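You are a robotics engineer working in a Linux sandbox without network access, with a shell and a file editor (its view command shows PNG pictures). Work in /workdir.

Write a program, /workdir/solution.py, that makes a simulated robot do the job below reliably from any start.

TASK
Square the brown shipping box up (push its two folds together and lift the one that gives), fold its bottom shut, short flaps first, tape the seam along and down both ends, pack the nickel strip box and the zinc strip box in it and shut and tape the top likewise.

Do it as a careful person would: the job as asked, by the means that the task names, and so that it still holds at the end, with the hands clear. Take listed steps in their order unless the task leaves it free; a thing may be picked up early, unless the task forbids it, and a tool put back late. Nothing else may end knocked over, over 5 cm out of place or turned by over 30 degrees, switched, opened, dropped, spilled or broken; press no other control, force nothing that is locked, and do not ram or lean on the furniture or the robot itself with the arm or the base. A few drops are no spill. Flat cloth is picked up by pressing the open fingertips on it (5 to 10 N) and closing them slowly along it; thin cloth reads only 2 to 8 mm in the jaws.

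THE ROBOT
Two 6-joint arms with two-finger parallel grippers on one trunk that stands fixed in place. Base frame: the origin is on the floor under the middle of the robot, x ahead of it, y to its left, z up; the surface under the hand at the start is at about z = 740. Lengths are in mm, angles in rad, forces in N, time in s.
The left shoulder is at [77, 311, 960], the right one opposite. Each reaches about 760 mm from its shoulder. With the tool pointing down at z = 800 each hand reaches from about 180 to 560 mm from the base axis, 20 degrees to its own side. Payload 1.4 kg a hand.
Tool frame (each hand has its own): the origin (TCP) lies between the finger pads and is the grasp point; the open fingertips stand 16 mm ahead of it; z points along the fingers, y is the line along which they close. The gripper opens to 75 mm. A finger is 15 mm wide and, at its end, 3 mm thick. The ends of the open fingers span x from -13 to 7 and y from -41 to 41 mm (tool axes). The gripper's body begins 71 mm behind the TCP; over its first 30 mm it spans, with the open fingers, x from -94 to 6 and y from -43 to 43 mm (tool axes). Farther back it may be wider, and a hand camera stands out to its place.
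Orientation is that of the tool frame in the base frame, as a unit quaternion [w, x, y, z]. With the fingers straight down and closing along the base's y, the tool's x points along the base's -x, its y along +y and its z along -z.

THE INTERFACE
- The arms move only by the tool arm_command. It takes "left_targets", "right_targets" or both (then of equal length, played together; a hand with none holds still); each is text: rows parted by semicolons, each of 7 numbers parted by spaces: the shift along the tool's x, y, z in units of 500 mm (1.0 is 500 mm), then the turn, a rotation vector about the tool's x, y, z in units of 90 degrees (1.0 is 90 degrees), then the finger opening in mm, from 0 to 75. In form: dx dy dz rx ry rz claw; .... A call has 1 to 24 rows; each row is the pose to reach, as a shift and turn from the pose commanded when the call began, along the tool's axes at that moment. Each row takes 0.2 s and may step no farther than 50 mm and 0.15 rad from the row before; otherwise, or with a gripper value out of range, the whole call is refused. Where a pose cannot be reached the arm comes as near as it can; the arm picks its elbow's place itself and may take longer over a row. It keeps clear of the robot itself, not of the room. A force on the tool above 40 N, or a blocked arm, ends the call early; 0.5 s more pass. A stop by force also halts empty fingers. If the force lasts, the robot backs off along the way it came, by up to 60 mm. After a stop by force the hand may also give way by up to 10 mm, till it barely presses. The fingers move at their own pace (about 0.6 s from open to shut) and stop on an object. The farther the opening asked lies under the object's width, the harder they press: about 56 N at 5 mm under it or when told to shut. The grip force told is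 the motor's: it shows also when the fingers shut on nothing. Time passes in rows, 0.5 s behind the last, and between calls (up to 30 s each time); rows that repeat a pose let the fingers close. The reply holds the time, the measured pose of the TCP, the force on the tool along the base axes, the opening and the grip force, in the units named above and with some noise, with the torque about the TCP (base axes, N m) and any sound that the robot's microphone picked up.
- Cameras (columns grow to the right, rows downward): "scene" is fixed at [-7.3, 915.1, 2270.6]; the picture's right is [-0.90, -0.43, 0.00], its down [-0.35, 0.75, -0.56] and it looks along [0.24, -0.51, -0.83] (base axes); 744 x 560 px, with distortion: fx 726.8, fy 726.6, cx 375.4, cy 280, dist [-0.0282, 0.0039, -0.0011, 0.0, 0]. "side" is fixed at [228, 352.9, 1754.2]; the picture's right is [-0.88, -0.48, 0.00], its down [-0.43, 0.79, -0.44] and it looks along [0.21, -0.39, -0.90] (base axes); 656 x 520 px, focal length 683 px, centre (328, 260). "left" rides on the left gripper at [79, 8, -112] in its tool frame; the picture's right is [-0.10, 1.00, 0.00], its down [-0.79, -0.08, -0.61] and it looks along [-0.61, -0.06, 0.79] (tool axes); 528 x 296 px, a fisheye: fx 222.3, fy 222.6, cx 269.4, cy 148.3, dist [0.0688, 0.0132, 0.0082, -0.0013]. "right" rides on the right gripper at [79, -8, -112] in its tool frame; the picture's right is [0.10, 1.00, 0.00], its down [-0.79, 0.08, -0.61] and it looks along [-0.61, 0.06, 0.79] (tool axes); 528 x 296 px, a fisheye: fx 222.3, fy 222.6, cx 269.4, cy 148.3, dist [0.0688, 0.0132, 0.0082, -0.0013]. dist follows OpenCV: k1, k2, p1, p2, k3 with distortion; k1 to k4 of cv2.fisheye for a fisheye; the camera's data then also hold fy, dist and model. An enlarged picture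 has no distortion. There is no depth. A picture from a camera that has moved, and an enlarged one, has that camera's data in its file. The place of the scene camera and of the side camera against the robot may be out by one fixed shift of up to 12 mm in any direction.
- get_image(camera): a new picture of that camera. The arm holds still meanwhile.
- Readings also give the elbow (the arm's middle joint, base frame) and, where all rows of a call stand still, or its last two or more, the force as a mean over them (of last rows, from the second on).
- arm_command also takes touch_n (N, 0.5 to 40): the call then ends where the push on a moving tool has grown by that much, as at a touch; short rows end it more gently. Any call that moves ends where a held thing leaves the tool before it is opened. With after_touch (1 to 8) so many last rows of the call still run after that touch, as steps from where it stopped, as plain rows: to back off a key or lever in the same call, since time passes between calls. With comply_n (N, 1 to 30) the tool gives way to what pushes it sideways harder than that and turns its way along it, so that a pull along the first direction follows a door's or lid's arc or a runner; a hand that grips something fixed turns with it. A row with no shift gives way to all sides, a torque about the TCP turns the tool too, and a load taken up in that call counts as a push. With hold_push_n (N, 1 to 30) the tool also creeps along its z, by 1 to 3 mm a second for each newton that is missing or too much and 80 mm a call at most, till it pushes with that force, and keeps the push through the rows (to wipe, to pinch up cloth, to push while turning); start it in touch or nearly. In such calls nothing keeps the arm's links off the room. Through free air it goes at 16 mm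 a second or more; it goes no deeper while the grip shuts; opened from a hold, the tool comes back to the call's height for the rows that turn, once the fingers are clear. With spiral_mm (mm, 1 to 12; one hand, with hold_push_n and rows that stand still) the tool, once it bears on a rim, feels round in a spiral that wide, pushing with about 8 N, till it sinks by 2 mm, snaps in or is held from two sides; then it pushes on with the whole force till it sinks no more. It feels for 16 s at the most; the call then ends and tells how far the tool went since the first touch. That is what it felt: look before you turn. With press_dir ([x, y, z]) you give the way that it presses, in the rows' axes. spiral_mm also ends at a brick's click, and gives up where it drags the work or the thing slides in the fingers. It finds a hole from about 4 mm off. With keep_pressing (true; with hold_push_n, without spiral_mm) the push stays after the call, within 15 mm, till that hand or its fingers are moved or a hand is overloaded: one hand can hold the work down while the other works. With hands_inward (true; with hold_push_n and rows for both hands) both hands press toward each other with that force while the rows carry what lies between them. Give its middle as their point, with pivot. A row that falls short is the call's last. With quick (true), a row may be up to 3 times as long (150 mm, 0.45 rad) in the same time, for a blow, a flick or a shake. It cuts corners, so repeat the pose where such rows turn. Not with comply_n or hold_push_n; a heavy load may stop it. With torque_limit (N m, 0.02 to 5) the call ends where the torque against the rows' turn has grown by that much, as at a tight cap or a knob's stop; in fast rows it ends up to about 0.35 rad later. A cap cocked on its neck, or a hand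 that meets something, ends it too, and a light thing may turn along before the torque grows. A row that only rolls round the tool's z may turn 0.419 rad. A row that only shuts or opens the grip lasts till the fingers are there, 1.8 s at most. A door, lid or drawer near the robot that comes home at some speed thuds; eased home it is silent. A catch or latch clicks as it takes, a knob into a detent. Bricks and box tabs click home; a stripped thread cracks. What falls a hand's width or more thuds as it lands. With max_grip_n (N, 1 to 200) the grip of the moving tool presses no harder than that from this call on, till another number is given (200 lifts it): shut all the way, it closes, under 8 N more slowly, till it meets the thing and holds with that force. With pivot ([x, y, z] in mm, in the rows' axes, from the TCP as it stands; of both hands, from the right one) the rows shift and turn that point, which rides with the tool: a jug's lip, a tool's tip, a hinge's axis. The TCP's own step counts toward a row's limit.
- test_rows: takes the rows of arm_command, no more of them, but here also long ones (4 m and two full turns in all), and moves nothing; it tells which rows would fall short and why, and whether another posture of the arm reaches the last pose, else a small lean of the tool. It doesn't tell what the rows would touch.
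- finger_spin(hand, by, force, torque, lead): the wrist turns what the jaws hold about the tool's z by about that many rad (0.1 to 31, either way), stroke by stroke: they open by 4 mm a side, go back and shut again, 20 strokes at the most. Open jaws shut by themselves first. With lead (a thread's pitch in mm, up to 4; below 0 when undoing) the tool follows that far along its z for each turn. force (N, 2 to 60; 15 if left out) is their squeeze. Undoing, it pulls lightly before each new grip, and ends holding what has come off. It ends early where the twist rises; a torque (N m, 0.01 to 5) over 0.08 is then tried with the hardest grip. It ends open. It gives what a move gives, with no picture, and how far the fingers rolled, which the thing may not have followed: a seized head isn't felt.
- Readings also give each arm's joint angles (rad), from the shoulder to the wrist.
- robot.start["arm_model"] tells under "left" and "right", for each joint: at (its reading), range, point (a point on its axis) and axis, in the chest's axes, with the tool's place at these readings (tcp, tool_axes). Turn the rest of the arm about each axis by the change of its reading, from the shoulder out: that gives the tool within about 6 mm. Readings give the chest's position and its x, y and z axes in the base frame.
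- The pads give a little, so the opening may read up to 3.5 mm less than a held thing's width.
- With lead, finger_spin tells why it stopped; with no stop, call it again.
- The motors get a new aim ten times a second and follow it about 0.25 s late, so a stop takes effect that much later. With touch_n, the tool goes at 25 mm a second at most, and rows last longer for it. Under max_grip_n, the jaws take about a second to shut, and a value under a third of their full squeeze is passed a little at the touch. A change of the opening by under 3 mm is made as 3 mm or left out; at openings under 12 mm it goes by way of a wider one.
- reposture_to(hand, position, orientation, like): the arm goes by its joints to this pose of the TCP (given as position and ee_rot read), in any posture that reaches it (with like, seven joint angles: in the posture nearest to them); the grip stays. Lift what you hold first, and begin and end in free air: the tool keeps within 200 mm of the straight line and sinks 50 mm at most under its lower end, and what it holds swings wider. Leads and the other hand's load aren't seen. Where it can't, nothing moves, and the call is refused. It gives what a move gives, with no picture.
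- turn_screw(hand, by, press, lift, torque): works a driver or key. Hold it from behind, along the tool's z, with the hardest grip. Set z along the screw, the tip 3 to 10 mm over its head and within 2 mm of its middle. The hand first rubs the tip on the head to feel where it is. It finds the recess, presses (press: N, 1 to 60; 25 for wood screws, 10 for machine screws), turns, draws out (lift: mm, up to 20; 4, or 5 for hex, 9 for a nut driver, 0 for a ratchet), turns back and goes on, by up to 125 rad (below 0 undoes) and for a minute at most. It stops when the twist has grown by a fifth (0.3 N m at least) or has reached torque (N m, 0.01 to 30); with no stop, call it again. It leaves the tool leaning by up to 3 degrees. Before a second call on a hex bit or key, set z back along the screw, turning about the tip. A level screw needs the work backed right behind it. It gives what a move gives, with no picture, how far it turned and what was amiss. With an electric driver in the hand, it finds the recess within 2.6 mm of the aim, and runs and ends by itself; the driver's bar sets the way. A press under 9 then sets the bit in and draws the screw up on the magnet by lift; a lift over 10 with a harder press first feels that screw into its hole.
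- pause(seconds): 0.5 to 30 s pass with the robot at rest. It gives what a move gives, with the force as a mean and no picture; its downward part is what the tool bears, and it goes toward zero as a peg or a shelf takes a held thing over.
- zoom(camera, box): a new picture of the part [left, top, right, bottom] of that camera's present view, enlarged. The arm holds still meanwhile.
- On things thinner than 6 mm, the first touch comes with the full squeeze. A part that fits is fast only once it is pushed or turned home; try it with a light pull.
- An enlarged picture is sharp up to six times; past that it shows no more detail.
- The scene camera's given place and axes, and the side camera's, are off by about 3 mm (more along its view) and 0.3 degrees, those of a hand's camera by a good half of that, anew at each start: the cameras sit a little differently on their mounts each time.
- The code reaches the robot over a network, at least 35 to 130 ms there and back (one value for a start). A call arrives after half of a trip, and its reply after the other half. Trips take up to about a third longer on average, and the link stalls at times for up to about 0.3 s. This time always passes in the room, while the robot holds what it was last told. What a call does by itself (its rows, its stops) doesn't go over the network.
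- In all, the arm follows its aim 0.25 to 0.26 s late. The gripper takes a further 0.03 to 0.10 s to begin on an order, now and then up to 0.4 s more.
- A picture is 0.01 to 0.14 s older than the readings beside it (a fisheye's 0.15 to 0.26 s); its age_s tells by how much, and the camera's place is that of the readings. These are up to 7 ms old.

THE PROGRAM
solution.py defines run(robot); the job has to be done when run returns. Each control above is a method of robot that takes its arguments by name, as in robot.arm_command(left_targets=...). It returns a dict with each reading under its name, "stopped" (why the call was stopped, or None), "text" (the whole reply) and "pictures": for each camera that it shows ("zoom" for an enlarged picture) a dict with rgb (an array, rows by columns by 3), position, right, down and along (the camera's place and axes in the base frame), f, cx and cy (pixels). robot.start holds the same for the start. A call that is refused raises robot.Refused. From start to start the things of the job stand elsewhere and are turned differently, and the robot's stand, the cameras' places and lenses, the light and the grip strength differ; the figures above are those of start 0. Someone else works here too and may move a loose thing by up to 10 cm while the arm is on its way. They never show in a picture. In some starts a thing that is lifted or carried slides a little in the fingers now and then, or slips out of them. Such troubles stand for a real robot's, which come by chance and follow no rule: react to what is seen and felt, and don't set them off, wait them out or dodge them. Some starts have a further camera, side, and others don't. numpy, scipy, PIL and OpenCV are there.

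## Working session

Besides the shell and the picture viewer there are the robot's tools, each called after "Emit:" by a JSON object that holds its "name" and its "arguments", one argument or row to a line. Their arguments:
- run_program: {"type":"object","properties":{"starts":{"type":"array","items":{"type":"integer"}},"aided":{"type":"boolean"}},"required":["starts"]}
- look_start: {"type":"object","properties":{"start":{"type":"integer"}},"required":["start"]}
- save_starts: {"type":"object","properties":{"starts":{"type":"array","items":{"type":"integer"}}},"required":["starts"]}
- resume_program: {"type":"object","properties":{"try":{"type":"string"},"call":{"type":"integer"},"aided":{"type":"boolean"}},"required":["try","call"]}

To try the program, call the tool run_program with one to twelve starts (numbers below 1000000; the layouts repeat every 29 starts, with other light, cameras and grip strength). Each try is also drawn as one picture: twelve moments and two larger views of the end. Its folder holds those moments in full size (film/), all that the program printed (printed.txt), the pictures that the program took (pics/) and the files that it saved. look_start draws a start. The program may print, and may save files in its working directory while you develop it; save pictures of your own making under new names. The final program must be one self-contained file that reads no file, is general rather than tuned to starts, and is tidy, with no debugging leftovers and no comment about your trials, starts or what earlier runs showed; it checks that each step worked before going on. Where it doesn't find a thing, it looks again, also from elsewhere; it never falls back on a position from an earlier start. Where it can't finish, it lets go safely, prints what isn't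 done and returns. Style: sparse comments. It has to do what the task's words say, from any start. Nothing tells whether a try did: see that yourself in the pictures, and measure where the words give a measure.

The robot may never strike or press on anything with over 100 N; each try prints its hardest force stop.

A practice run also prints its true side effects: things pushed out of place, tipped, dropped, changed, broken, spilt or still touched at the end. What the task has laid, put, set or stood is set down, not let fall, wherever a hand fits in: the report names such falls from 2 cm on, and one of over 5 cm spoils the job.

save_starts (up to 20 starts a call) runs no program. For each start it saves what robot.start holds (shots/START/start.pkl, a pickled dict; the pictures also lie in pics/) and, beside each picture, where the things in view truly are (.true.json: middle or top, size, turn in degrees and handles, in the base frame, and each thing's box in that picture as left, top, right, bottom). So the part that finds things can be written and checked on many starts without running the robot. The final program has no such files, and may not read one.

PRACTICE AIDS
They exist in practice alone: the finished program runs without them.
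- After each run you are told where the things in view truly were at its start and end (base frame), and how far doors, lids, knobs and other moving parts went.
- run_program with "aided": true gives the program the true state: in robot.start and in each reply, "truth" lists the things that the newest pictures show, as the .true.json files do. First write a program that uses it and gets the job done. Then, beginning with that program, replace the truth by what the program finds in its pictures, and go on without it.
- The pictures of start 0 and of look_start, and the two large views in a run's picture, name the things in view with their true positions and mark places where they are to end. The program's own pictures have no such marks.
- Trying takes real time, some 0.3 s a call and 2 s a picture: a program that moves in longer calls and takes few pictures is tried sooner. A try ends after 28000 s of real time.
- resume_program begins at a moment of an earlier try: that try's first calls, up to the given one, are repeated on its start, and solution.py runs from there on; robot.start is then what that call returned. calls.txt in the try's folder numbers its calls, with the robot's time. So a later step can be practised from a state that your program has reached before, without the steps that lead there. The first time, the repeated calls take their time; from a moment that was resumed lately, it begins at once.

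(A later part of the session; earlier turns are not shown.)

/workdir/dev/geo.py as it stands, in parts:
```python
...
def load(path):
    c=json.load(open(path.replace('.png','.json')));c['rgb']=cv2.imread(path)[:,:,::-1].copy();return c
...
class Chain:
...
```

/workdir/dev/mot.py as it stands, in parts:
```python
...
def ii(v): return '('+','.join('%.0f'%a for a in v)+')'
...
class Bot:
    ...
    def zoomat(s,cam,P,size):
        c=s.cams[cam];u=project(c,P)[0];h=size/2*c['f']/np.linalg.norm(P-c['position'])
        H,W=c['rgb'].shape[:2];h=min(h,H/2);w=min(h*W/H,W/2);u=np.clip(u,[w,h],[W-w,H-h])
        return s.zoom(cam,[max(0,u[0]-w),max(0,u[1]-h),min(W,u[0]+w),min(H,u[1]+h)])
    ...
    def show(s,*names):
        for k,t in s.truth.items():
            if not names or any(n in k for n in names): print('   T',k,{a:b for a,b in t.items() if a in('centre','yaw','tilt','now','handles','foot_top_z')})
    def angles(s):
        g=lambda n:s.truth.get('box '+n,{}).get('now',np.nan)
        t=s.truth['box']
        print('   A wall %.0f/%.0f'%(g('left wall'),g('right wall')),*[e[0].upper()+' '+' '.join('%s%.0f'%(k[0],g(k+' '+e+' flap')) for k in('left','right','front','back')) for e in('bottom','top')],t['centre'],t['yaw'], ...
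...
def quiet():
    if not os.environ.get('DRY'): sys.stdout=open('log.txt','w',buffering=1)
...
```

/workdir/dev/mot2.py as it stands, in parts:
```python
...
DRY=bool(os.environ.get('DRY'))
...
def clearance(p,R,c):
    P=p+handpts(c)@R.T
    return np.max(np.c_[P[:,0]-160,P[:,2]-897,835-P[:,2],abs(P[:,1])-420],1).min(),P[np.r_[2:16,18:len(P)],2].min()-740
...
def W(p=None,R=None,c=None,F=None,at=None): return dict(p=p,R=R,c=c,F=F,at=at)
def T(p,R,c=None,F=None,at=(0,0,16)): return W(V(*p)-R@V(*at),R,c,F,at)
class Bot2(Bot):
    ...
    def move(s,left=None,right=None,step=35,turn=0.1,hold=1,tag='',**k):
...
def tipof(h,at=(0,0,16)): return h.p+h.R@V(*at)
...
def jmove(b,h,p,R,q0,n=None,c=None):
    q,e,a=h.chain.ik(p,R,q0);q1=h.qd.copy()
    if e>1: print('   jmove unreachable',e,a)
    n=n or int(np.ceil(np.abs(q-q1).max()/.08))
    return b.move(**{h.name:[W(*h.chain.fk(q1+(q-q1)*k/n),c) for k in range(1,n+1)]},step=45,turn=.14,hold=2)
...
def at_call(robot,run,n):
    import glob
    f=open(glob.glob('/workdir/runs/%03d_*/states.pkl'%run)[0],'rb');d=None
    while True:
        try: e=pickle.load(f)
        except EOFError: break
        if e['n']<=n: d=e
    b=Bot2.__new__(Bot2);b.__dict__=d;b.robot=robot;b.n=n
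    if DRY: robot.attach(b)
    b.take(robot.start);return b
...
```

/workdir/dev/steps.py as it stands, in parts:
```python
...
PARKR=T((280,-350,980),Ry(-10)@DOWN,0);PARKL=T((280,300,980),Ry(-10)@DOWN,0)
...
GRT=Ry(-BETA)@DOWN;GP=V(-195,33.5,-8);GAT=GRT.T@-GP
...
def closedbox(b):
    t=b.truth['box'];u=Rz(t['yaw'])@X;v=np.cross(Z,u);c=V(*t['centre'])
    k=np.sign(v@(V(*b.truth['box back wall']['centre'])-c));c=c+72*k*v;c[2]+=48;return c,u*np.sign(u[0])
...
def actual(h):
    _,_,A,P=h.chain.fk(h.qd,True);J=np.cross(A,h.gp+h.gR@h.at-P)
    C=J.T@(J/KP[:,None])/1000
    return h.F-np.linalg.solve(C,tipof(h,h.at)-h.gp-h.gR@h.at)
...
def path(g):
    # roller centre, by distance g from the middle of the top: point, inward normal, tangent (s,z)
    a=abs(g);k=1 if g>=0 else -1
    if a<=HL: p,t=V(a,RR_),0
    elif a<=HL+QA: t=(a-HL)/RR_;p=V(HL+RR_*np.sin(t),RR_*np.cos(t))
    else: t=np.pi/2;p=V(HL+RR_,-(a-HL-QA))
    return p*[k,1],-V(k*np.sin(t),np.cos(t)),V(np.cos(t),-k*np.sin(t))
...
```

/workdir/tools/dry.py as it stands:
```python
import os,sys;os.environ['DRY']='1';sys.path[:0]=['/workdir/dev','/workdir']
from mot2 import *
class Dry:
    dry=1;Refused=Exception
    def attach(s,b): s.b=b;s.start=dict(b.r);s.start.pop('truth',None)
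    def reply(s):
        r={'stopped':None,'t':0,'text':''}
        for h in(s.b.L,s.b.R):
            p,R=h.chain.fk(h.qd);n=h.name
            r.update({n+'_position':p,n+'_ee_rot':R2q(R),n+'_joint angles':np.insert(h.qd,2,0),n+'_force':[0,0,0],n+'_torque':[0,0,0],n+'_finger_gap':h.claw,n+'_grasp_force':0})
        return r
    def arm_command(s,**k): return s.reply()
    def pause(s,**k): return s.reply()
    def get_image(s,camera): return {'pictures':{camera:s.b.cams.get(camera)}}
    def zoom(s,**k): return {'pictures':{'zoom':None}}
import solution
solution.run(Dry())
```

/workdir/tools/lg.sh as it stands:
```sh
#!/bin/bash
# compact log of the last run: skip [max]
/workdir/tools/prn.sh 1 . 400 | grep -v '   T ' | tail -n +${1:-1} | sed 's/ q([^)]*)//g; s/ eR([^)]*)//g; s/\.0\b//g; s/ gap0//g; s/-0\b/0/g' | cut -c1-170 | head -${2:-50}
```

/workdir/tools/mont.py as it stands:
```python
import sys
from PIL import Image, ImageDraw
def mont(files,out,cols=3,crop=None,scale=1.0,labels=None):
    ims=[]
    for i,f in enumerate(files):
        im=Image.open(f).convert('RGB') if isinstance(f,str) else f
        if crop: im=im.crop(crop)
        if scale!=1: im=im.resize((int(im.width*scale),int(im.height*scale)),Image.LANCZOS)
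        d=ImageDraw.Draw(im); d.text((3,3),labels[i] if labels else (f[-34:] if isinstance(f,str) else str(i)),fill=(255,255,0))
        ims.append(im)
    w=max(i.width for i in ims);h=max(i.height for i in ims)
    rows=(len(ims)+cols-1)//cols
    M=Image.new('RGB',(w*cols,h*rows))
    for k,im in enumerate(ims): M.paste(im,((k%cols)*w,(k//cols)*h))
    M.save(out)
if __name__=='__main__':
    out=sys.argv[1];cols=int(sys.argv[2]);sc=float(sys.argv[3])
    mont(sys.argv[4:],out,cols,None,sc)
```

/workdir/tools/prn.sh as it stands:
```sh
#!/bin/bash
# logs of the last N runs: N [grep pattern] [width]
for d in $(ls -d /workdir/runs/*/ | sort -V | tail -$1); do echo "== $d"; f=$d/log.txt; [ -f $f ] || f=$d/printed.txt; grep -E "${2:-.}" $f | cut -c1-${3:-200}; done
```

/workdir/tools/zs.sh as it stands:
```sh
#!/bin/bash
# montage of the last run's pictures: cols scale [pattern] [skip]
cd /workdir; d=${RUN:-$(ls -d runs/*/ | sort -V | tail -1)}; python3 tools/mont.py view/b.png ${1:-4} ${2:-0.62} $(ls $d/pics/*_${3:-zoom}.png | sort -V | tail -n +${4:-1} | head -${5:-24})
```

```bash
cd /workdir; cat > tools/kin6.py <<'E'
import os,sys;os.environ['DRY']='1';sys.path.insert(0,'/workdir/dev')
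from steps import *
ch=Chain(MODEL['left'])
def Rf(ps,g):
    B=Z*np.cos(D(ps))+X*np.sin(D(ps));z=-Y*np.cos(D(g))+B*np.sin(D(g));x=-(B*np.cos(D(g))+Y*np.sin(D(g)));return np.c_[x,np.cross(z,x),z]
for (x,y,z,pss) in((370,72,930,(-20,0,30,60,90,120,150,160)),(370,120,930,(60,90,120,150,160)),(370,72,786,(140,160,180)),(370,120,786,(140,160,180)),(410,120,786,(140,160,180))):
  for ps in pss:
    o=[]
    for g in(-15,0,10,20,30,40,50):
        R=Rf(ps,g);p=V(x,y,z)-R@V(6 if g>=0 else -8,0,15);best=None
        for q0 in([-30,30,120,-40,150,0],[-30,30,110,20,140,80],[-30,30,110,20,30,-80],[-30,30,110,20,30,80]):
            q,e,a=ch.ik(p,R,D(V(*q0)))
            if e<1 and a<.01: best=q;break
        if best is None: o.append('   --      ');continue
        m=np.degrees(np.minimum(best-ch.lo,ch.hi-best));o.append('%3.0f(j%d)c%3.0f'%(m.min(),m.argmin()+1,min(clearance(p,R,70))))
    print(x,y,z,'%4d'%ps,*o,ii(np.degrees(q)))
E
python3 tools/kin6.py
```

```text
370 72 930  -20  20(j5)c112   7(j5)c 94    --          --          --          --          --       (12,31,140,-88,2,-16)
370 72 930    0  17(j5)c115   7(j5)c 96    --          --          --          --          --       (12,24,144,-88,19,14)
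370 72 930   30  11(j5)c114   6(j5)c 98    --          --          --          --          --       (14,16,155,-88,44,45)
370 72 930   60   6(j5)c134   6(j5)c118    --          --          --          --          --       (17,15,162,-88,61,68)
370 72 930   90    --         5(j5)c116   2(j4)c 91    --          --          --          --       (19,18,165,-88,69,87)
370 72 930  120    --         0(j6)c 88  15(j5)c 95  19(j6)c 84  20(j6)c 83  19(j3)c 86  15(j3)c 72 (19,0,160,-45,67,100)
370 72 930  150    --          --         3(j6)c 85  12(j6)c100  14(j6)c116  14(j6)c124  12(j6)c118 (16,-2,140,2,59,106)
370 72 930  160    --          --         0(j6)c 88  10(j6)c104  13(j6)c120  13(j6)c131  11(j6)c126 (15,2,133,15,56,107)
370 120 930   60    --          --          --          --          --          --          --       (5,13,164,-88,49,68)
370 120 930   90    --          --         2(j4)c 91    --          --          --          --       (7,17,168,-88,56,86)
370 120 930  120    --          --         7(j5)c 95  17(j5)c 84  24(j3)c 83  18(j3)c 86  14(j3)c 72 (7,-3,161,-41,56,94)
370 120 930  150    --          --         7(j5)c 85  17(j5)c100  28(j5)c116  26(j6)c124  22(j6)c118 (6,-3,140,9,53,96)
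370 120 930  160    --          --         8(j5)c 88  18(j5)c104  28(j5)c120  25(j6)c131  22(j6)c126 (5,1,132,22,52,96)
370 72 786  140    --          --         7(j6)c-59  14(j6)c-46  16(j6)c-31  15(j6)c-16  13(j6)c  0 (17,38,153,-58,62,105)
370 72 786  160    --          --         0(j6)c-56  10(j6)c-40  13(j6)c-24  13(j6)c -5  11(j6)c 14 (15,31,142,-23,56,107)
370 72 786  180    --          --          --         7(j6)c-26  11(j6)c -8  12(j6)c 12  11(j6)c 32 (13,34,127,8,51,107)
370 120 786  140    --          --         7(j5)c-59  17(j5)c-46  28(j5)c-31  26(j6)c-16  21(j3)c  0 (6,36,154,-54,54,96)
370 120 786  160    --          --         8(j5)c-56  18(j5)c-40  28(j5)c-24  25(j6)c -5  22(j6)c 14 (5,30,142,-16,52,96)
370 120 786  180    --          --         8(j5)c-42  18(j5)c-26  28(j5)c -8  25(j6)c 12  22(j6)c 32 (5,34,126,15,50,96)
410 120 786  140    --          --         7(j5)c-59  17(j5)c-46  28(j5)c-31  26(j6)c-16  23(j6)c  0 (5,38,144,-45,53,95)
410 120 786  160    --          --         8(j5)c-56  18(j5)c-40  28(j5)c-24  26(j6)c -5  23(j6)c 14 (5,34,132,-10,52,95)
410 120 786  180    --          --         8(j5)c-42  18(j5)c-26  28(j5)c -8  26(j6)c 12  23(j6)c 32 (4,40,115,22,50,95)
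```

```bash
cd /workdir; tail -1 runs/059_start26/calls.txt; cat >> dev/steps.py <<'E'
def putgun(b,P,G):
    R=b.R;jmove(b,R,P+170*Z,G@GRT,D(V(-45,0,115,36,62,-43)))
    b.move(right=[W(P+30*Z),W(P+1*Z)],step=12,hold=2);R.mass=0;b.move(right=W(P),hold=1);b.move(right=W(c=60),hold=3);b.move(right=W(P-G@GRT[:,2]*40+60*Z),step=15)
def Rf(ps,g):
    B=Z*np.cos(D(ps))+X*np.sin(D(ps));z=-Y*np.cos(D(g))+B*np.sin(D(g));x=-(B*np.cos(D(g))+Y*np.sin(D(g)));return np.c_[x,np.cross(z,x),z]
def turnover(b,c,u,c1,look,F=12,gap=70,d=44):
    L,R=b.L,b.R;yaw=np.degrees(np.arctan2(u[1],u[0]));hw=[73,73];aR=(0,2.5,15)
    def pose(m,yw,ps,g,out=0,f=F):
        Q=Rz(yw);v=Q@Y
        return T(m+(hw[0]+out)*v,Q@Rf(ps,g),gap,-f*v,(np.clip(g*1.4-1,-8,6),0,15)),T(m-(hw[1]+out)*v,Q@Rx(50)@Ry(-10)@DOWN,0,f*v,aR)
    def go(seq,**k):
        P=[pose(*s) for s in seq];return b.move(left=[p[0] for p in P],right=[p[1] for p in P],**k)
    span=lambda:np.linalg.norm(tipof(L,L.at)-tipof(R,R.at))
    m0=c-d*Z;m1=V(c1[0],c1[1],740+d);up=V(m0[0],m0[1],920)
    l,r=pose(m0+70*Z,yaw,0,-15,50,0);jmove(b,L,l['p'],l['R'],D(V(-30,30,120,-40,150,0)),c=gap);b.move(right=r)
    go([(m0,yaw,0,-15,30,0),(m0,yaw,0,-15,6,0)],step=20);look()
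    go([(m0,yaw,0,-15,-5,0),(m0,yaw,0,-15,-5,F)],step=4,hold=2)
    v=np.cross(Z,u);hw[:]=(tipof(L,L.at)-m0)@v,(m0-tipof(R,R.at))@v;s0=span();print('hw',hw,s0);look()
    def mid(k): return V(*(m0+(m1-m0)*k)[:2],920)
    for seq in([(up,yaw,0,-12)],[(mid(.1),0,30,-5),(mid(.15),0,60,0)],[(mid(.25),0,90,2),(mid(.4),0,105,10),(mid(.6),0,120,25)],[(mid(.85),0,150,42),(mid(1),0,180,50)],[(m1+20*Z,0,180,50)],[(m1-2*Z,0,180,50)]):
        go(seq,step=8,turn=.06);print('   span',span()-s0);look()
        if span()<s0-15: return False
    go([(m1,0,180,50,0,0),(m1,0,180,50,25,0)],step=5);go([(m1+150*Z,0,180,50,60,0)]);look()
    return True
E
cat > solution.py <<'E'
import sys;sys.path.insert(0,'/workdir/dev')
from steps import *
def run(robot):
    quiet();b=at_call(robot,59,329);L,R=b.L,b.R
    c,u=closedbox(b)
    putgun(b,V(337,-518,761),Rz(5));b.move(right=PARKR)
    def look():
        if DRY: return
        b.pic('scene');b.zoomat('scene',V(390,-70,850),520);b.angles()
    turnover(b,c,u,V(380,0),look);b.pic('side');b.show('gun')
E
python3 tools/dry.py | grep -E '!|rror|unre'
```

```text
329 457.0 s zoom
```

Emit:
{"name": "resume_program", "arguments": {
  "try": "059_start26",
  "call": 329,
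  "aided": true
}}

```text
start 26: the program ran to its end; ended at 507 s after 28 calls; force stops 0; side effects: ct carton is still touched; ct carton back is still touched; picture: runs/060_start26/film.png
truly, at the start (base frame, mm): brown shipping box middle [350.0, -105.0, 742.0], turned -90.0 degrees; nickel strip box middle [361.0, 136.0, 758.0], turned 115.0 degrees; brown shipping box inside top [310.0, -105.0, 813.0], turned -90.0 degrees; zinc strip box middle [473.0, 180.0, 758.0], turned 133.0 degrees; brown shipping box left bottom flap middle [273.0, -75.0, 748.0], turned to 0.0 degrees (shut 90.0, open 0.0); brown shipping box front bottom flap middle [269.0, -105.0, 742.0], turned to 0.0 degrees (shut 90.0, open 0.0); brown shipping box left wall middle [350.0, -75.0, 748.0], turned to 2.0 degrees (shut 90.0, open 0.0); brown shipping box back bottom flap middle [269.0, -245.0, 751.0], turned to 0.0 degrees (shut 90.0, open 0.0); brown shipping box back wall middle [350.0, -245.0, 751.0], turned to 178.0 degrees (shut 90.0, open 0.0); brown shipping box left top flap middle [427.0, -75.0, 748.0], turned to 0.0 degrees (shut 90.0, open 0.0); brown shipping box front top flap middle [431.0, -105.0, 742.0], turned to 0.0 degrees (shut 90.0, open 0.0); brown shipping box right bottom flap middle [273.0, -275.0, 744.0], turned to -0.0 degrees (shut 90.0, open 0.0); brown shipping box right wall middle [350.0, -275.0, 744.0], turned to 2.0 degrees (shut 90.0, open 0.0); brown shipping box back top flap middle [431.0, -245.0, 751.0], turned to 0.0 degrees (shut 90.0, open 0.0); brown shipping box right top flap middle [428.0, -275.0, 744.0], turned to -0.0 degrees (shut 90.0, open 0.0); red tape gun middle [389.0, -488.0, 769.0], turned 5.0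 degrees
truly, at the end (base frame, mm): brown shipping box middle [319.0, 55.0, 873.0], turned -164.0 degrees; nickel strip box middle [246.0, 212.0, 758.0], turned 180.0 degrees; brown shipping box inside top [387.0, 13.0, 893.0], turned -164.0 degrees; zinc strip box middle [519.0, 223.0, 758.0], turned 179.0 degrees; brown shipping box front bottom flap middle [374.0, 47.0, 892.0], turned to 89.2 degrees (shut 90.0, open 0.0); brown shipping box back wall middle [391.0, -69.0, 884.0], turned to 89.2 degrees (shut 90.0, open 0.0); brown shipping box right bottom flap middle [367.0, 8.0, 954.0], turned to 89.6 degrees (shut 90.0, open 0.0); brown shipping box back bottom flap middle [410.0, -15.0, 896.0], turned to 89.6 degrees (shut 90.0, open 0.0); brown shipping box right wall middle [322.0, -16.0, 974.0], turned to 90.8 degrees (shut 90.0, open 0.0); brown shipping box back top flap middle [326.0, -109.0, 857.0], turned to -1.3 degrees (shut 90.0, open 0.0); brown shipping box left bottom flap middle [411.0, 20.0, 830.0], turned to 89.7 degrees (shut 90.0, open 0.0); brown shipping box front top flap middle [255.0, 15.0, 846.0], turned to 1.3 degrees (shut 90.0, open 0.0); brown shipping box right top flap middle [259.0, -54.0, 948.0], turned to -0.0 degrees (shut 90.0, open 0.0); brown shipping box left wall middle [389.0, 3.0, 783.0], turned to 90.8 degrees (shut 90.0, open 0.0); brown shipping box left top flap middle [327.0, -35.0, 758.0], turned to 1.3 degrees (shut 90.0, open 0.0); box leaflet middle [714.0, -135.0, 873.0], turned -90.0 degrees
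truly, parts that move: brown shipping box left bottom flap turns from 90 (shut) to 0 (open) degrees: 0 at the start, 0 to 89.7 on the way, 89.7 at the end; brown shipping box front bottom flap turns from 90 (shut) to 0 (open) degrees: 0 at the start, 0 to 89.2 on the way, 89.2 at the end; brown shipping box left wall turns from 90 (shut) to 0 (open) degrees: 2 at the start, 2 to 90.8 on the way, 90.8 at the end; brown shipping box back bottom flap turns from 90 (shut) to 0 (open) degrees: 0 at the start, 0 to 89.9 on the way, 89.6 at the end; brown shipping box back wall turns from 90 (shut) to 0 (open) degrees: 178 at the start, 89.2 to 178 on the way, 89.2 at the end; brown shipping box left top flap turns from 90 (shut) to 0 (open) degrees: 0 at the start, 0 to 1.3 on the way, 1.3 at the end; brown shipping box front top flap turns from 90 (shut) to 0 (open) degrees: 0 at the start, 0 to 1.4 on the way, 1.3 at the end; brown shipping box right bottom flap turns from 90 (shut) to 0 (open) degrees: -0 at the start, -0 to 89.7 on the way, 89.6 at the end
```

```bash
cd /workdir; tools/lg.sh 1 90 | grep -v '  !'; tools/zs.sh 4 0.55
```

```text
== /workdir/runs/060_start26/
   A wall 91/91 B l90 r90 f89 b90 T l0 r0 f1 b1 [407, -68, 856] 178 90
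hw [np.float64(68.87188910826679), np.float64(69.23077429687916)] 138.13976448564478
   A wall 91/91 B l90 r90 f89 b90 T l0 r0 f1 b1 [405, -67, 856] 179 90
   span -4.30147481664082
   A wall 91/91 B l90 r90 f89 b90 T l0 r0 f0 b1 [408, -79, 850] -178 70
   span 6.6926983700671485
   A wall 91/91 B l90 r90 f89 b90 T l0 r0 f1 b-1 [409, -53, 893] -179 91
   span 0.6155230026680556
   A wall 91/91 B l90 r90 f89 b90 T l1 r0 f1 b-1 [393, 15, 884] 77 85
   span -17.01552318976161
   A wall 91/91 B l90 r90 f89 b90 T l1 r0 f1 b-1 [320, 55, 873] -164 85
```

View /workdir/view/b.png

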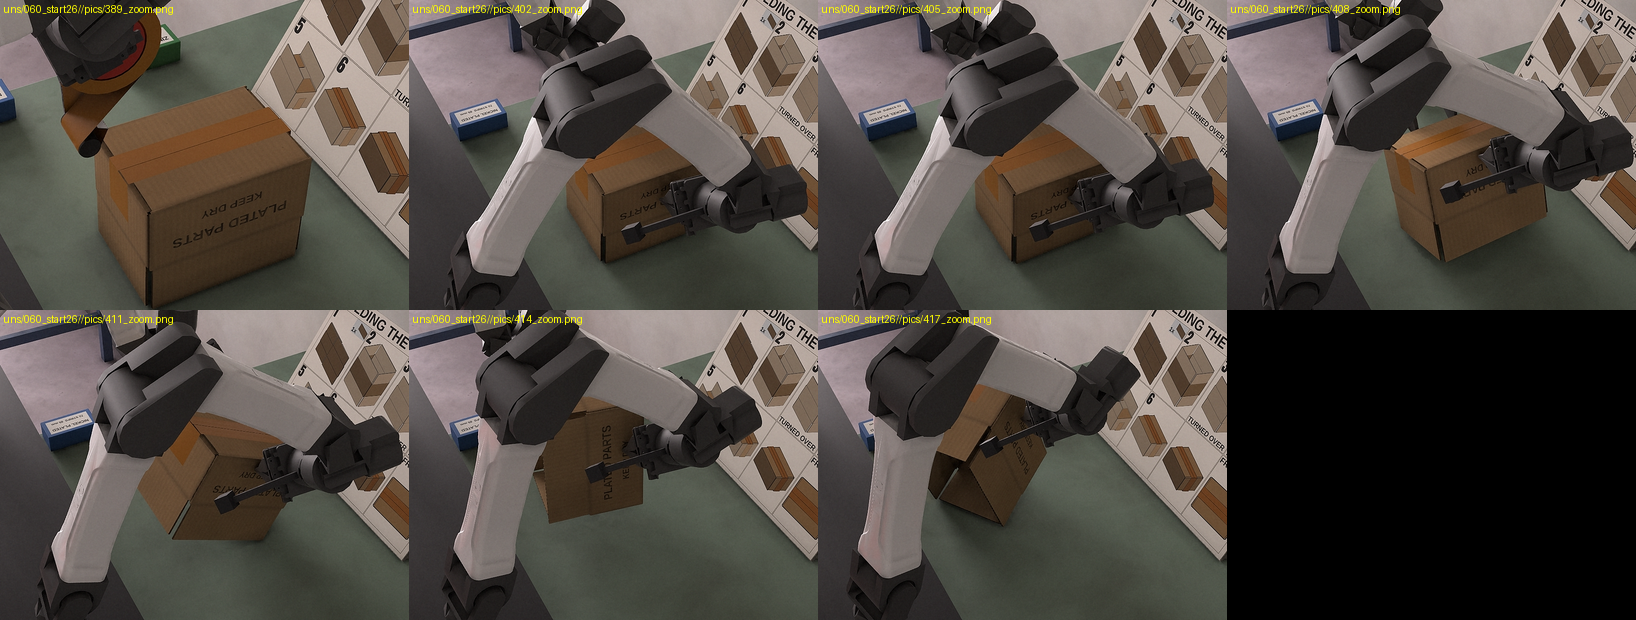

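```bash
cd /workdir; cat > tools/st.py <<'E'
import os,sys,glob;os.environ['DRY']='1';sys.path.insert(0,'/workdir/dev')
from steps import *
f=open(glob.glob('/workdir/runs/%03d_*/states.pkl'%int(sys.argv[1]))[0],'rb');last=None
a,b=(int(v) for v in sys.argv[2:4]) if len(sys.argv)>3 else (0,9999)
while True:
    try: d=pickle.load(f)
    except EOFError: break
    s=' | '.join('%s g%s e%s F%s Fa%s q%s'%(k,ii(h.gp+h.gR@h.at),ii(tipof(h,h.at)-h.gp-h.gR@h.at),ii(h.F),ii(actual(h)),ii(np.degrees(h.q))) for k,h in(('L',d['L']),('R',d['R'])))
    key=ii(d['L'].gp)+ii(d['R'].gp)+ii(d['L'].F)+ii(d['R'].F)
    if key!=last and a<=d['n']<=b: print(d['n'],s.replace('-0,','0,').replace('-0)','0)'))
    last=key
E
python3 tools/st.py 60 338 400; sed -i 's/b=Bot2.__new__(Bot2);b.__dict__=d;b.robot=robot;b.n=n/b=Bot2.__new__(Bot2);b.__dict__=d;b.robot=robot;b.n=n;b.verbose=True/' dev/mot2.py
```

```text
338 L g(409,-16,922) e(-2,2,-3) F(0,0,0) Fa(0,-1,0) q(23,23,117,-12,26,-34) | R g(400,-263,930) e(0,-1,-2) F(0,0,0) Fa(0,0,0) q(-17,24,98,61,40,-12)
339 L g(407,-61,860) e(0,0,3) F(0,0,0) Fa(0,-1,-1) q(29,36,117,-32,30,-27) | R g(402,-219,860) e(-4,1,-3) F(0,0,0) Fa(1,-1,1) q(-10,27,112,36,39,-1)
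342 L g(407,-72,860) e(-1,1,-1) F(0,-12,0) Fa(0,-13,0) q(30,37,116,-33,32,-26) | R g(402,-208,860) e(-2,-1,-4) F(0,12,0) Fa(1,12,1) q(-9,27,113,33,40,1)
345 L g(407,-71,920) e(-5,0,-24) F(0,-12,0) Fa(-1,-8,5) q(30,31,116,-28,31,-22) | R g(402,-209,920) e(1,10,14) F(0,12,0) Fa(0,10,-3) q(-8,20,106,47,36,2)
348 L g(401,-50,920) e(-3,0,-1) F(0,-12,0) Fa(1,-12,0) q(24,43,117,-71,23,58) | R g(401,-188,920) e(12,-5,2) F(0,12,0) Fa(-2,14,-1) q(-6,20,106,42,40,4)
351 L g(390,13,920) e(4,2,-11) F(0,-12,0) Fa(-1,-12,2) q(19,30,142,-61,44,104) | R g(390,-125,920) e(-8,4,-1) F(0,12,0) Fa(1,10,1) q(6,15,114,31,42,20)
354 L g(380,69,920) e(-24,-13,-1) F(0,-12,0) Fa(4,-6,2) q(16,16,116,40,49,105) | R g(380,-69,920) e(15,12,18) F(0,12,0) Fa(-3,7,-1) q(15,13,116,14,45,32)
```

```bash
cd /workdir; cat >> dev/steps.py <<'E'
def turnover(b,c,u,c1,look,F=7,gap=70,d=46):
    L,R=b.L,b.R;yaw=np.degrees(np.arctan2(u[1],u[0]));hw=[73,73];aR=(0,2.5,15);bias=np.zeros((2,3))
    def pose(m,yw,ps,g,out=0,f=F):
        Q=Rz(yw);v=Q@Y
        return T(m+(hw[0]+out)*v+bias[0],Q@Rf(ps,g),gap,-f*v,(np.clip(g*1.4-1,-8,6),0,15)),T(m-(hw[1]+out)*v+bias[1],Q@Rx(45)@Ry(-10)@DOWN,0,f*v,aR)
    def go(seq,**k):
        P=[pose(*s) for s in seq];return b.move(left=[p[0] for p in P],right=[p[1] for p in P],**k)
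    span=lambda:np.linalg.norm(tipof(L,L.at)-tipof(R,R.at))
    m0=c-d*Z;m1=V(c1[0],c1[1],740+d)
    l,r=pose(m0+70*Z,yaw,0,-15,50,0);jmove(b,L,l['p'],l['R'],D(V(-30,30,120,-40,150,0)),c=gap);b.move(right=r)
    go([(m0,yaw,0,-15,30,0),(m0,yaw,0,-15,6,0)],step=20)
    go([(m0,yaw,0,-15,-5,0),(m0,yaw,0,-15,-5,F)],step=4,hold=2)
    v=np.cross(Z,u);hw[:]=(tipof(L,L.at)-m0)@v,(m0-tipof(R,R.at))@v;s0=span();print('hw',hw,s0);look()
    K=np.array([(0,m0[2],1,0,-15),(0,920,1,0,-12),(.1,925,0,30,-5),(.15,925,0,60,0),(.25,920,0,90,2),(.4,920,0,105,10),(.6,910,0,120,25),(.85,880,0,150,42),(1,830,0,180,50),(1,m1[2]-2,0,180,50)]);N=[5,4,4,4,2,3,5,5,4]
    b.verbose=False
    for i,n in enumerate(N):
        o=[]
        for j in range(1,n+1):
            k,z,yw,ps,g=K[i]+(K[i+1]-K[i])*j/n;m=m0+(m1-m0)*k;m[2]=z
            go([(m,yaw*yw,ps,g)],step=8,turn=.07,hold=0)
            e=np.array([tipof(h,h.at)-h.gp-h.gR@h.at for h in(L,R)])+bias
            v=Rz(yaw*yw)@Y;e-=np.outer(e@v,v)
            if z>m1[2]+15: bias[:]=np.clip(bias-.6*e,-25,25)
            o.append('%s%s %.0f %.0f;'%(ii(e[0,[0,2]]),ii(e[1,[0,2]]),span()-s0,(actual(R)-actual(L))@v/2))
        print(b.n,ps,*o);look()
        if span()<s0-15: return False
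    b.verbose=True
    go([(m1,0,180,50,0,0),(m1,0,180,50,25,0)],step=5);go([(m1+150*Z,0,180,50,60,0)]);look()
    return True
E
cat > solution.py <<'E'
import sys;sys.path.insert(0,'/workdir/dev')
from steps import *
def run(robot):
    quiet();b=at_call(robot,60,335);L,R=b.L,b.R
    c,u=closedbox(b)
    def look():
        if DRY: return
        b.pic('scene');b.zoomat('scene',V(390,-70,850),520);t=b.truth['box'];print('    ',t['centre'],t['yaw'],t['tilt'])
    turnover(b,c,u,V(380,0),look);b.pic('side');b.show('gun');b.angles()
E
python3 tools/st.py 60 330 338 | cut -c1-200;python3 tools/dry.py | grep -E '!|rror|unre'
```

```text
331 L g(280,300,980) e(-2,-1,-1) F(0,0,0) Fa(0,0,0) q(0,-12,111,71,90,0) | R g(534,-534,939) e(0,-2,2) F(0,0,0) Fa(0,0,0) q(-46,4,115,37,63,-45)
332 L g(280,300,980) e(-2,0,-1) F(0,0,0) Fa(0,0,1) q(0,-12,111,71,90,0) | R g(534,-534,770) e(0,-3,2) F(0,0,0) Fa(1,0,-1) q(-46,26,132,-3,64,-45)
333 L g(280,300,980) e(-2,0,-1) F(0,0,0) Fa(0,0,1) q(0,-12,111,71,90,0) | R g(534,-534,769) e(-1,-4,2) F(0,0,0) Fa(2,0,-1) q(-46,26,132,-3,64,-45)
335 L g(280,300,980) e(-2,0,-1) F(0,0,0) Fa(0,0,1) q(0,-12,111,71,90,0) | R g(511,-536,862) e(2,-1,0) F(0,0,0) Fa(-2,0,1) q(-49,9,128,21,62,-48)
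336 L g(280,300,980) e(-3,0,-1) F(0,0,0) Fa(0,0,1) q(0,-12,111,71,90,0) | R g(280,-350,980) e(2,-3,-1) F(0,0,0) Fa(0,1,1) q(-13,-10,109,71,88,-13)
337 L g(409,-16,922) e(-2,2,-2) F(0,0,0) Fa(0,-1,0) q(23,23,117,-12,26,-34) | R g(280,-350,980) e(1,-3,0) F(0,0,0) Fa(0,1,0) q(-13,-10,109,71,88,-12)
338 L g(409,-16,922) e(-2,2,-3) F(0,0,0) Fa(0,-1,0) q(23,23,117,-12,26,-34) | R g(400,-263,930) e(0,-1,-2) F(0,0,0) Fa(0,0,0) q(-17,24,98,61,40,-12)
```

```bash
cd /workdir; sed -i 's/at_call(robot,60,335)/at_call(robot,60,336)/' solution.py; python3 tools/dry.py | grep -E '!|rror|unre'
```

```text
(no output)
```

Emit:
{"name": "resume_program", "arguments": {
  "try": "060_start26",
  "call": 336,
  "aided": true
}}

```text
start 26: the program ran to its end; ended at 517 s after 48 calls; force stops 0; side effects: ct carton back bottom is still touched; picture: runs/061_start26/film.png
truly, at the start (base frame, mm): brown shipping box middle [350.0, -105.0, 742.0], turned -90.0 degrees; nickel strip box middle [361.0, 136.0, 758.0], turned 115.0 degrees; brown shipping box inside top [310.0, -105.0, 813.0], turned -90.0 degrees; zinc strip box middle [473.0, 180.0, 758.0], turned 133.0 degrees; brown shipping box left bottom flap middle [273.0, -75.0, 748.0], turned to 0.0 degrees (shut 90.0, open 0.0); brown shipping box front bottom flap middle [269.0, -105.0, 742.0], turned to 0.0 degrees (shut 90.0, open 0.0); brown shipping box left wall middle [350.0, -75.0, 748.0], turned to 2.0 degrees (shut 90.0, open 0.0); brown shipping box back bottom flap middle [269.0, -245.0, 751.0], turned to 0.0 degrees (shut 90.0, open 0.0); brown shipping box back wall middle [350.0, -245.0, 751.0], turned to 178.0 degrees (shut 90.0, open 0.0); brown shipping box left top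 flap middle [427.0, -75.0, 748.0], turned to 0.0 degrees (shut 90.0, open 0.0); brown shipping box front top flap middle [431.0, -105.0, 742.0], turned to 0.0 degrees (shut 90.0, open 0.0); brown shipping box right bottom flap middle [273.0, -275.0, 744.0], turned to -0.0 degrees (shut 90.0, open 0.0); brown shipping box right wall middle [350.0, -275.0, 744.0], turned to 2.0 degrees (shut 90.0, open 0.0); brown shipping box back top flap middle [431.0, -245.0, 751.0], turned to 0.0 degrees (shut 90.0, open 0.0); brown shipping box right top flap middle [428.0, -275.0, 744.0], turned to -0.0 degrees (shut 90.0, open 0.0); red tape gun middle [389.0, -488.0, 769.0], turned 5.0 degrees
truly, at the end (base frame, mm): brown shipping box middle [289.0, 3.0, 844.0], turned 105.0 degrees; nickel strip box middle [246.0, 212.0, 758.0], turned 180.0 degrees; brown shipping box inside top [346.0, -56.0, 845.0], turned 105.0 degrees; zinc strip box middle [519.0, 223.0, 758.0], turned 179.0 degrees; brown shipping box back bottom flap middle [361.0, -90.0, 843.0], turned to 89.6 degrees (shut 90.0, open 0.0); brown shipping box right bottom flap middle [348.0, -54.0, 910.0], turned to 89.6 degrees (shut 90.0, open 0.0); brown shipping box front bottom flap middle [343.0, -19.0, 844.0], turned to 89.2 degrees (shut 90.0, open 0.0); brown shipping box back wall middle [326.0, -136.0, 844.0], turned to 88.9 degrees (shut 90.0, open 0.0); brown shipping box right wall middle [307.0, -65.0, 945.0], turned to 91.1 degrees (shut 90.0, open 0.0); brown shipping box left bottom flap middle [349.0, -57.0, 777.0], turned to 89.7 degrees (shut 90.0, open 0.0); brown shipping box back top flap middle [247.0, -156.0, 843.0], turned to 1.0 degrees (shut 90.0, open 0.0); brown shipping box right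 top flap middle [232.0, -84.0, 945.0], turned to 0.1 degrees (shut 90.0, open 0.0); brown shipping box left wall middle [308.0, -68.0, 742.0], turned to 91.1 degrees (shut 90.0, open 0.0); brown shipping box front top flap middle [211.0, -18.0, 844.0], turned to 0.6 degrees (shut 90.0, open 0.0); brown shipping box left top flap middle [233.0, -88.0, 742.0], turned to 1.0 degrees (shut 90.0, open 0.0); box leaflet middle [714.0, -135.0, 873.0], turned -90.0 degrees
truly, parts that move: brown shipping box left bottom flap turns from 90 (shut) to 0 (open) degrees: 0 at the start, 0 to 89.7 on the way, 89.7 at the end; brown shipping box front bottom flap turns from 90 (shut) to 0 (open) degrees: 0 at the start, 0 to 89.2 on the way, 89.2 at the end; brown shipping box left wall turns from 90 (shut) to 0 (open) degrees: 2 at the start, 2 to 91.1 on the way, 91.1 at the end; brown shipping box back bottom flap turns from 90 (shut) to 0 (open) degrees: 0 at the start, 0 to 89.8 on the way, 89.6 at the end; brown shipping box back wall turns from 90 (shut) to 0 (open) degrees: 178 at the start, 88.9 to 178 on the way, 88.9 at the end; brown shipping box left top flap turns from 90 (shut) to 0 (open) degrees: 0 at the start, 0 to 1 on the way, 1 at the end; brown shipping box front top flap turns from 90 (shut) to 0 (open) degrees: 0 at the start, 0 to 0.8 on the way, 0.6 at the end; brown shipping box right bottom flap turns from 90 (shut) to 0 (open) degrees: -0 at the start, -0 to 89.7 on the way, 89.6 at the end
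```

```bash
cd /workdir; tools/lg.sh 1 90 | grep -v '  !'; tools/zs.sh 4 0.55
```

```text
== /workdir/runs/061_start26/
337  l p(407,2,921) e(-2,2,-3) f(0,0,2) gap70  
338  r p(396,-276,935) e(-1,-1,-2) f(-4,2,0)  
339  l p(407,-45,857) e(-1,-1,3) f(-1,2,2) gap70 r p(395,-231,864) e(-4,0,-3) f(4,-2,-1)  
340  l p(407,-54,853) e(-1,2,-1) f(-2,10,2) gap70 r p(397,-223,862) e(-2,-3,-4) f(4,-10,0)  
hw [np.float64(69.80289242005851), np.float64(70.79891518487898)] 140.6391542086739
     [404, -68, 856] 179 90
347 0 (-1,-7)(0,-1) 0 6; (-2,-6)(1,-1) 0 6; (-2,-5)(1,0) 1 6; (-2,-5)(1,1) 0 6; (-1,-3)(1,0) 1 6;
     [406, -72, 877] 180 82
353 30 (-1,7)(1,0) 2 7; (-3,2)(1,-1) 3 7; (-2,5)(0,-3) 4 8; (-1,4)(0,-3) 5 8;
     [393, -59, 901] -180 91
359 60 (0,3)(-1,-3) 5 8; (1,3)(-1,-2) 5 8; (0,2)(-1,-2) 6 8; (2,3)(0,0) 7 8;
     [398, -53, 917] 180 94
365 90 (2,0)(-1,-2) 7 8; (1,-1)(-2,-1) 7 8; (3,-1)(-1,0) 7 8; (5,0)(-3,1) 7 8;
     [405, -37, 917] 173 91
369 105 (4,-6)(-5,-1) 6 8; (1,-3)(-1,2) 5 8;
     [408, -16, 911] 46 86
374 120 (-2,-1)(0,3) 4 8; (-3,-1)(2,3) 4 8; (-1,-2)(1,2) 2 7;
     [400, 14, 899] 9 83
381 150 (-3,6)(-6,5) -17 3; (-7,8)(-1,12) -26 2; (-1,11)(-1,5) -32 0; (0,5)(1,4) -35 0; (1,2)(-1,2) -36 0;
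     [289, 3, 844] 105 89
   A wall 91/91 B l90 r90 f89 b90 T l1 r0 f1 b1 [289, 3, 844] 105 89
```

View /workdir/view/b.png

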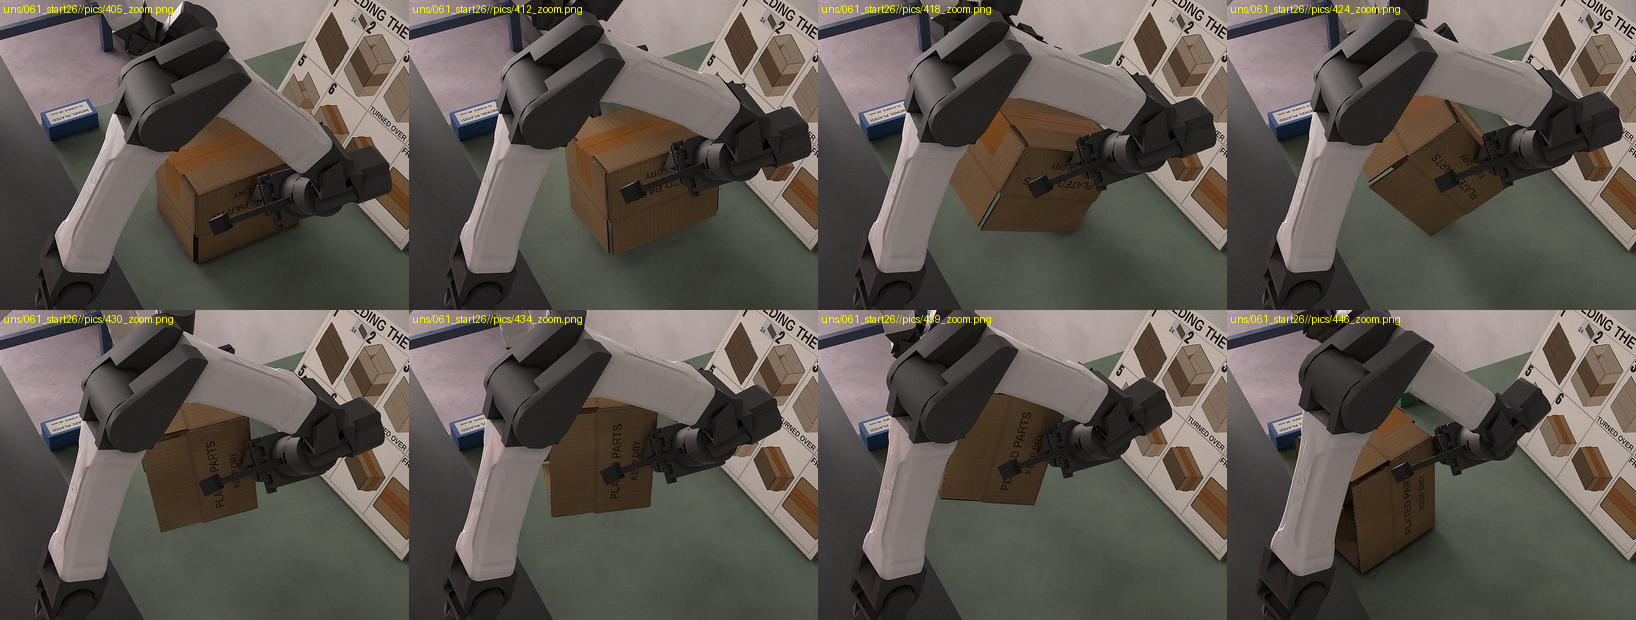

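```bash
cd /workdir; cat > tools/flipst.py <<'E'
import os,sys,glob;os.environ['DRY']='1';sys.path.insert(0,'/workdir/dev')
from steps import *
f=open(glob.glob('/workdir/runs/%03d_*/states.pkl'%int(sys.argv[1]))[0],'rb');last=None;prev={}
M={'box':(0,72,-48),'box back wall':(0,-72,-48),'box left wall':(102,0,-48),'box right wall':(-102,0,-48),'box front bottom flap':(0,36,-1.5),'box back bottom flap':(0,-36,-2),'box left bottom flap':(66,0,-6),'box right bottom flap':(-66,0,-6),'box front top flap':(0,72,-129),'box back top flap':(0,-72,-129),'box left top flap':(102,0,-125),'box right top flap':(-102,0,-125)}
while True:
    try: d=pickle.load(f)
    except EOFError: break
    t=d['truth'];ks=[k for k in M if k in t and t[k]['centre']!=prev.get(k)];prev={k:t[k]['centre'] for k in t}
    if len(ks)<4: continue
    A=np.array([M[k] for k in ks],float);B=np.array([t[k]['centre'] for k in ks],float)
    r,rs=Rot.align_vectors(B-B.mean(0),A-A.mean(0));Rb=r.as_matrix();c=B.mean(0)-Rb@A.mean(0);L,R=d['L'],d['R']
    loc=lambda p:ii(Rb.T@(p-c))
    print(d['n'],'res%.0f'%rs,'turn %.0f'%np.degrees(np.arctan2(Rb[0,2],Rb[2,2])),'axis',ii(np.degrees(Rb[:,1])[[0,2]]),'L',loc(tipof(L,L.at+[0,38,0])),loc(tipof(L,L.at-[0,38,0])),'R',loc(tipof(R,R.at)),'cam',loc(tipof(L,(97,0,-122))),loc(tipof(R,(97,0,-122))))
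E
python3 tools/flipst.py 61;python3 tools/flipst.py 60
```

```text
Traceback (most recent call last):
  File "/workdir/tools/flipst.py", line 8, in <module>
    t=d['truth'];ks=[k for k in M if k in t and t[k]['centre']!=prev.get(k)];prev={k:t[k]['centre'] for k in t}
                                                                                     ~~~~^^^^^^^^^^
KeyError: 'centre'
Traceback (most recent call last):
  File "/workdir/tools/flipst.py", line 8, in <module>
    t=d['truth'];ks=[k for k in M if k in t and t[k]['centre']!=prev.get(k)];prev={k:t[k]['centre'] for k in t}
                                                                                     ~~~~^^^^^^^^^^
KeyError: 'centre'
```

```bash
cd /workdir; sed -i "s/prev={k:t\[k\]\['centre'\] for k in t}/prev={k:t[k].get('centre') for k in t}/" tools/flipst.py; python3 tools/flipst.py 61;python3 tools/flipst.py 60
```

```text
337 res3 turn -0 axis (2,0) L (35,126,12) (-41,126,13) R (-116,-217,76) cam (-4,285,-45) (-236,-220,195)
340 res3 turn -0 axis (0,0) L (39,69,-48) (-37,70,-47) R (-4,-71,-50) cam (4,229,-113) (-125,-152,33)
343 res4 turn 0 axis (0,-6) L (35,67,-41) (-41,70,-40) R (-5,-72,-50) cam (1,234,-90) (-127,-162,22)
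344 res3 turn 0 axis (-0,-10) L (35,66,-28) (-41,69,-26) R (-5,-71,-46) cam (1,236,-64) (-128,-166,18)
345 res3 turn -0 axis (-0,-10) L (35,67,-14) (-41,69,-12) R (-5,-72,-33) cam (1,236,-52) (-128,-165,32)
346 res3 turn 0 axis (-0,-9) L (36,67,-9) (-40,69,-6) R (-4,-71,-25) cam (2,236,-49) (-128,-164,40)
347 res3 turn 1 axis (-0,-8) L (36,68,-8) (-40,70,-6) R (-4,-72,-24) cam (1,235,-54) (-129,-163,42)
348 res2 turn 1 axis (0,-8) L (37,68,-8) (-39,70,-6) R (-3,-71,-24) cam (1,235,-54) (-128,-163,41)
349 res2 turn 1 axis (-0,-8) L (37,68,-8) (-39,71,-6) R (-4,-71,-24) cam (3,235,-55) (-129,-162,42)
350 res3 turn 7 axis (-0,-3) L (34,71,-12) (-42,73,-9) R (-4,-70,-24) cam (-2,231,-78) (-136,-155,36)
351 res3 turn 15 axis (-1,-2) L (32,71,-15) (-44,74,-12) R (-5,-71,-23) cam (-3,229,-86) (-144,-154,19)
352 res3 turn 22 axis (-0,0) L (30,73,-17) (-46,76,-15) R (-5,-70,-23) cam (-5,225,-101) (-148,-152,7)
353 res3 turn 29 axis (0,1) L (30,74,-20) (-46,77,-18) R (-5,-70,-22) cam (-5,221,-112) (-151,-151,-8)
356 res3 turn 36 axis (1,2) L (29,75,-24) (-47,78,-22) R (-6,-70,-22) cam (-6,218,-120) (-151,-153,-23)
357 res3 turn 43 axis (3,3) L (29,75,-29) (-46,78,-27) R (-6,-70,-21) cam (-6,213,-130) (-150,-154,-36)
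358 res3 turn 50 axis (4,4) L (30,76,-33) (-46,78,-31) R (-6,-69,-21) cam (-6,210,-137) (-147,-155,-52)
359 res2 turn 58 axis (6,4) L (30,76,-38) (-46,78,-36) R (-7,-70,-21) cam (-6,203,-148) (-143,-158,-66)
360 res2 turn 58 axis (7,4) L (30,76,-38) (-46,78,-37) R (-7,-70,-21) cam (-6,203,-150) (-142,-159,-65)
361 res2 turn 58 axis (7,5) L (30,76,-39) (-46,79,-38) R (-7,-69,-21) cam (-5,202,-151) (-142,-158,-66)
362 res3 turn 61 axis (9,5) L (31,76,-46) (-45,78,-38) R (-6,-69,-20) cam (-16,197,-159) (-138,-162,-68)
363 res3 turn 67 axis (10,4) L (31,76,-50) (-44,78,-40) R (-6,-69,-21) cam (-19,194,-165) (-131,-164,-80)
364 res3 turn 74 axis (12,3) L (32,76,-53) (-43,77,-43) R (-5,-69,-21) cam (-19,188,-171) (-120,-170,-92)
365 res3 turn 82 axis (14,1) L (34,74,-56) (-42,76,-46) R (-4,-69,-21) cam (-19,180,-180) (-105,-176,-103)
366 res2 turn 82 axis (14,1) L (34,74,-55) (-41,75,-45) R (-4,-70,-22) cam (-18,180,-179) (-105,-175,-105)
368 res3 turn 85 axis (18,-2) L (30,72,-67) (-44,73,-50) R (-4,-70,-21) cam (-38,156,-197) (-96,-188,-98)
369 res3 turn 92 axis (16,-3) L (31,72,-69) (-43,73,-51) R (-4,-69,-23) cam (-38,152,-200) (-82,-186,-115)
370 res3 turn 92 axis (16,-4) L (31,71,-69) (-43,72,-52) R (-4,-69,-23) cam (-37,151,-201) (-81,-186,-116)
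371 res2 turn 92 axis (16,-4) L (31,71,-69) (-43,72,-52) R (-4,-70,-22) cam (-37,149,-202) (-81,-187,-115)
372 res3 turn 97 axis (14,-4) L (31,71,-69) (-43,72,-52) R (-4,-68,-23) cam (-39,144,-205) (-70,-184,-125)
373 res3 turn 102 axis (13,-5) L (31,71,-69) (-43,72,-52) R (-4,-68,-23) cam (-40,133,-209) (-58,-184,-132)
374 res3 turn 107 axis (13,-7) L (31,70,-69) (-43,71,-52) R (-3,-68,-24) cam (-41,116,-214) (-45,-186,-135)
375 res2 turn 107 axis (13,-7) L (31,69,-69) (-43,70,-52) R (-4,-68,-23) cam (-41,115,-215) (-45,-187,-134)
376 res2 turn 107 axis (13,-7) L (31,69,-70) (-43,70,-53) R (-3,-69,-23) cam (-41,114,-216) (-45,-188,-133)
377 res4 turn 90 axis (-12,-0) L (-35,66,18) (-97,57,61) R (-64,-59,11) cam (-150,163,-59) (-147,-124,-120)
378 res4 turn 90 axis (-16,-1) L (-35,68,19) (-92,53,66) R (-66,-50,17) cam (-161,163,-42) (-142,-111,-120)
381 res4 turn 90 axis (-15,-1) L (-19,84,21) (-59,66,83) R (-38,-26,24) cam (-173,146,-13) (-112,-91,-112)
331 res3 turn -0 axis (2,0) L (-143,473,75) (-141,397,75) R (143,-391,37) cam (-262,431,194) (-203,-398,71)
342 res4 turn -0 axis (0,-0) L (37,67,-46) (-39,69,-45) R (-5,-70,-49) cam (3,228,-110) (-126,-159,27)
345 res3 turn -1 axis (-2,-20) L (31,62,-4) (-45,65,1) R (-10,-70,-10) cam (-1,236,-10) (-135,-177,21)
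348 res3 turn 29 axis (-0,1) L (10,75,-49) (-56,78,-12) R (-14,-68,-19) cam (-66,214,-117) (-157,-156,-18)
351 res3 turn 90 axis (10,-5) L (8,69,-67) (-58,70,-28) R (-23,-67,-35) cam (-105,119,-183) (-90,-186,-132)
352 res1 turn 90 axis (10,-6) L (8,70,-67) (-58,70,-29) R (-22,-67,-34) cam (-104,118,-184) (-88,-187,-132)
354 res3 turn 68 axis (-28,-5) L (-46,72,-32) (-19,29,25) R (-47,-68,-21) cam (-180,53,68) (-151,-97,-150)
```

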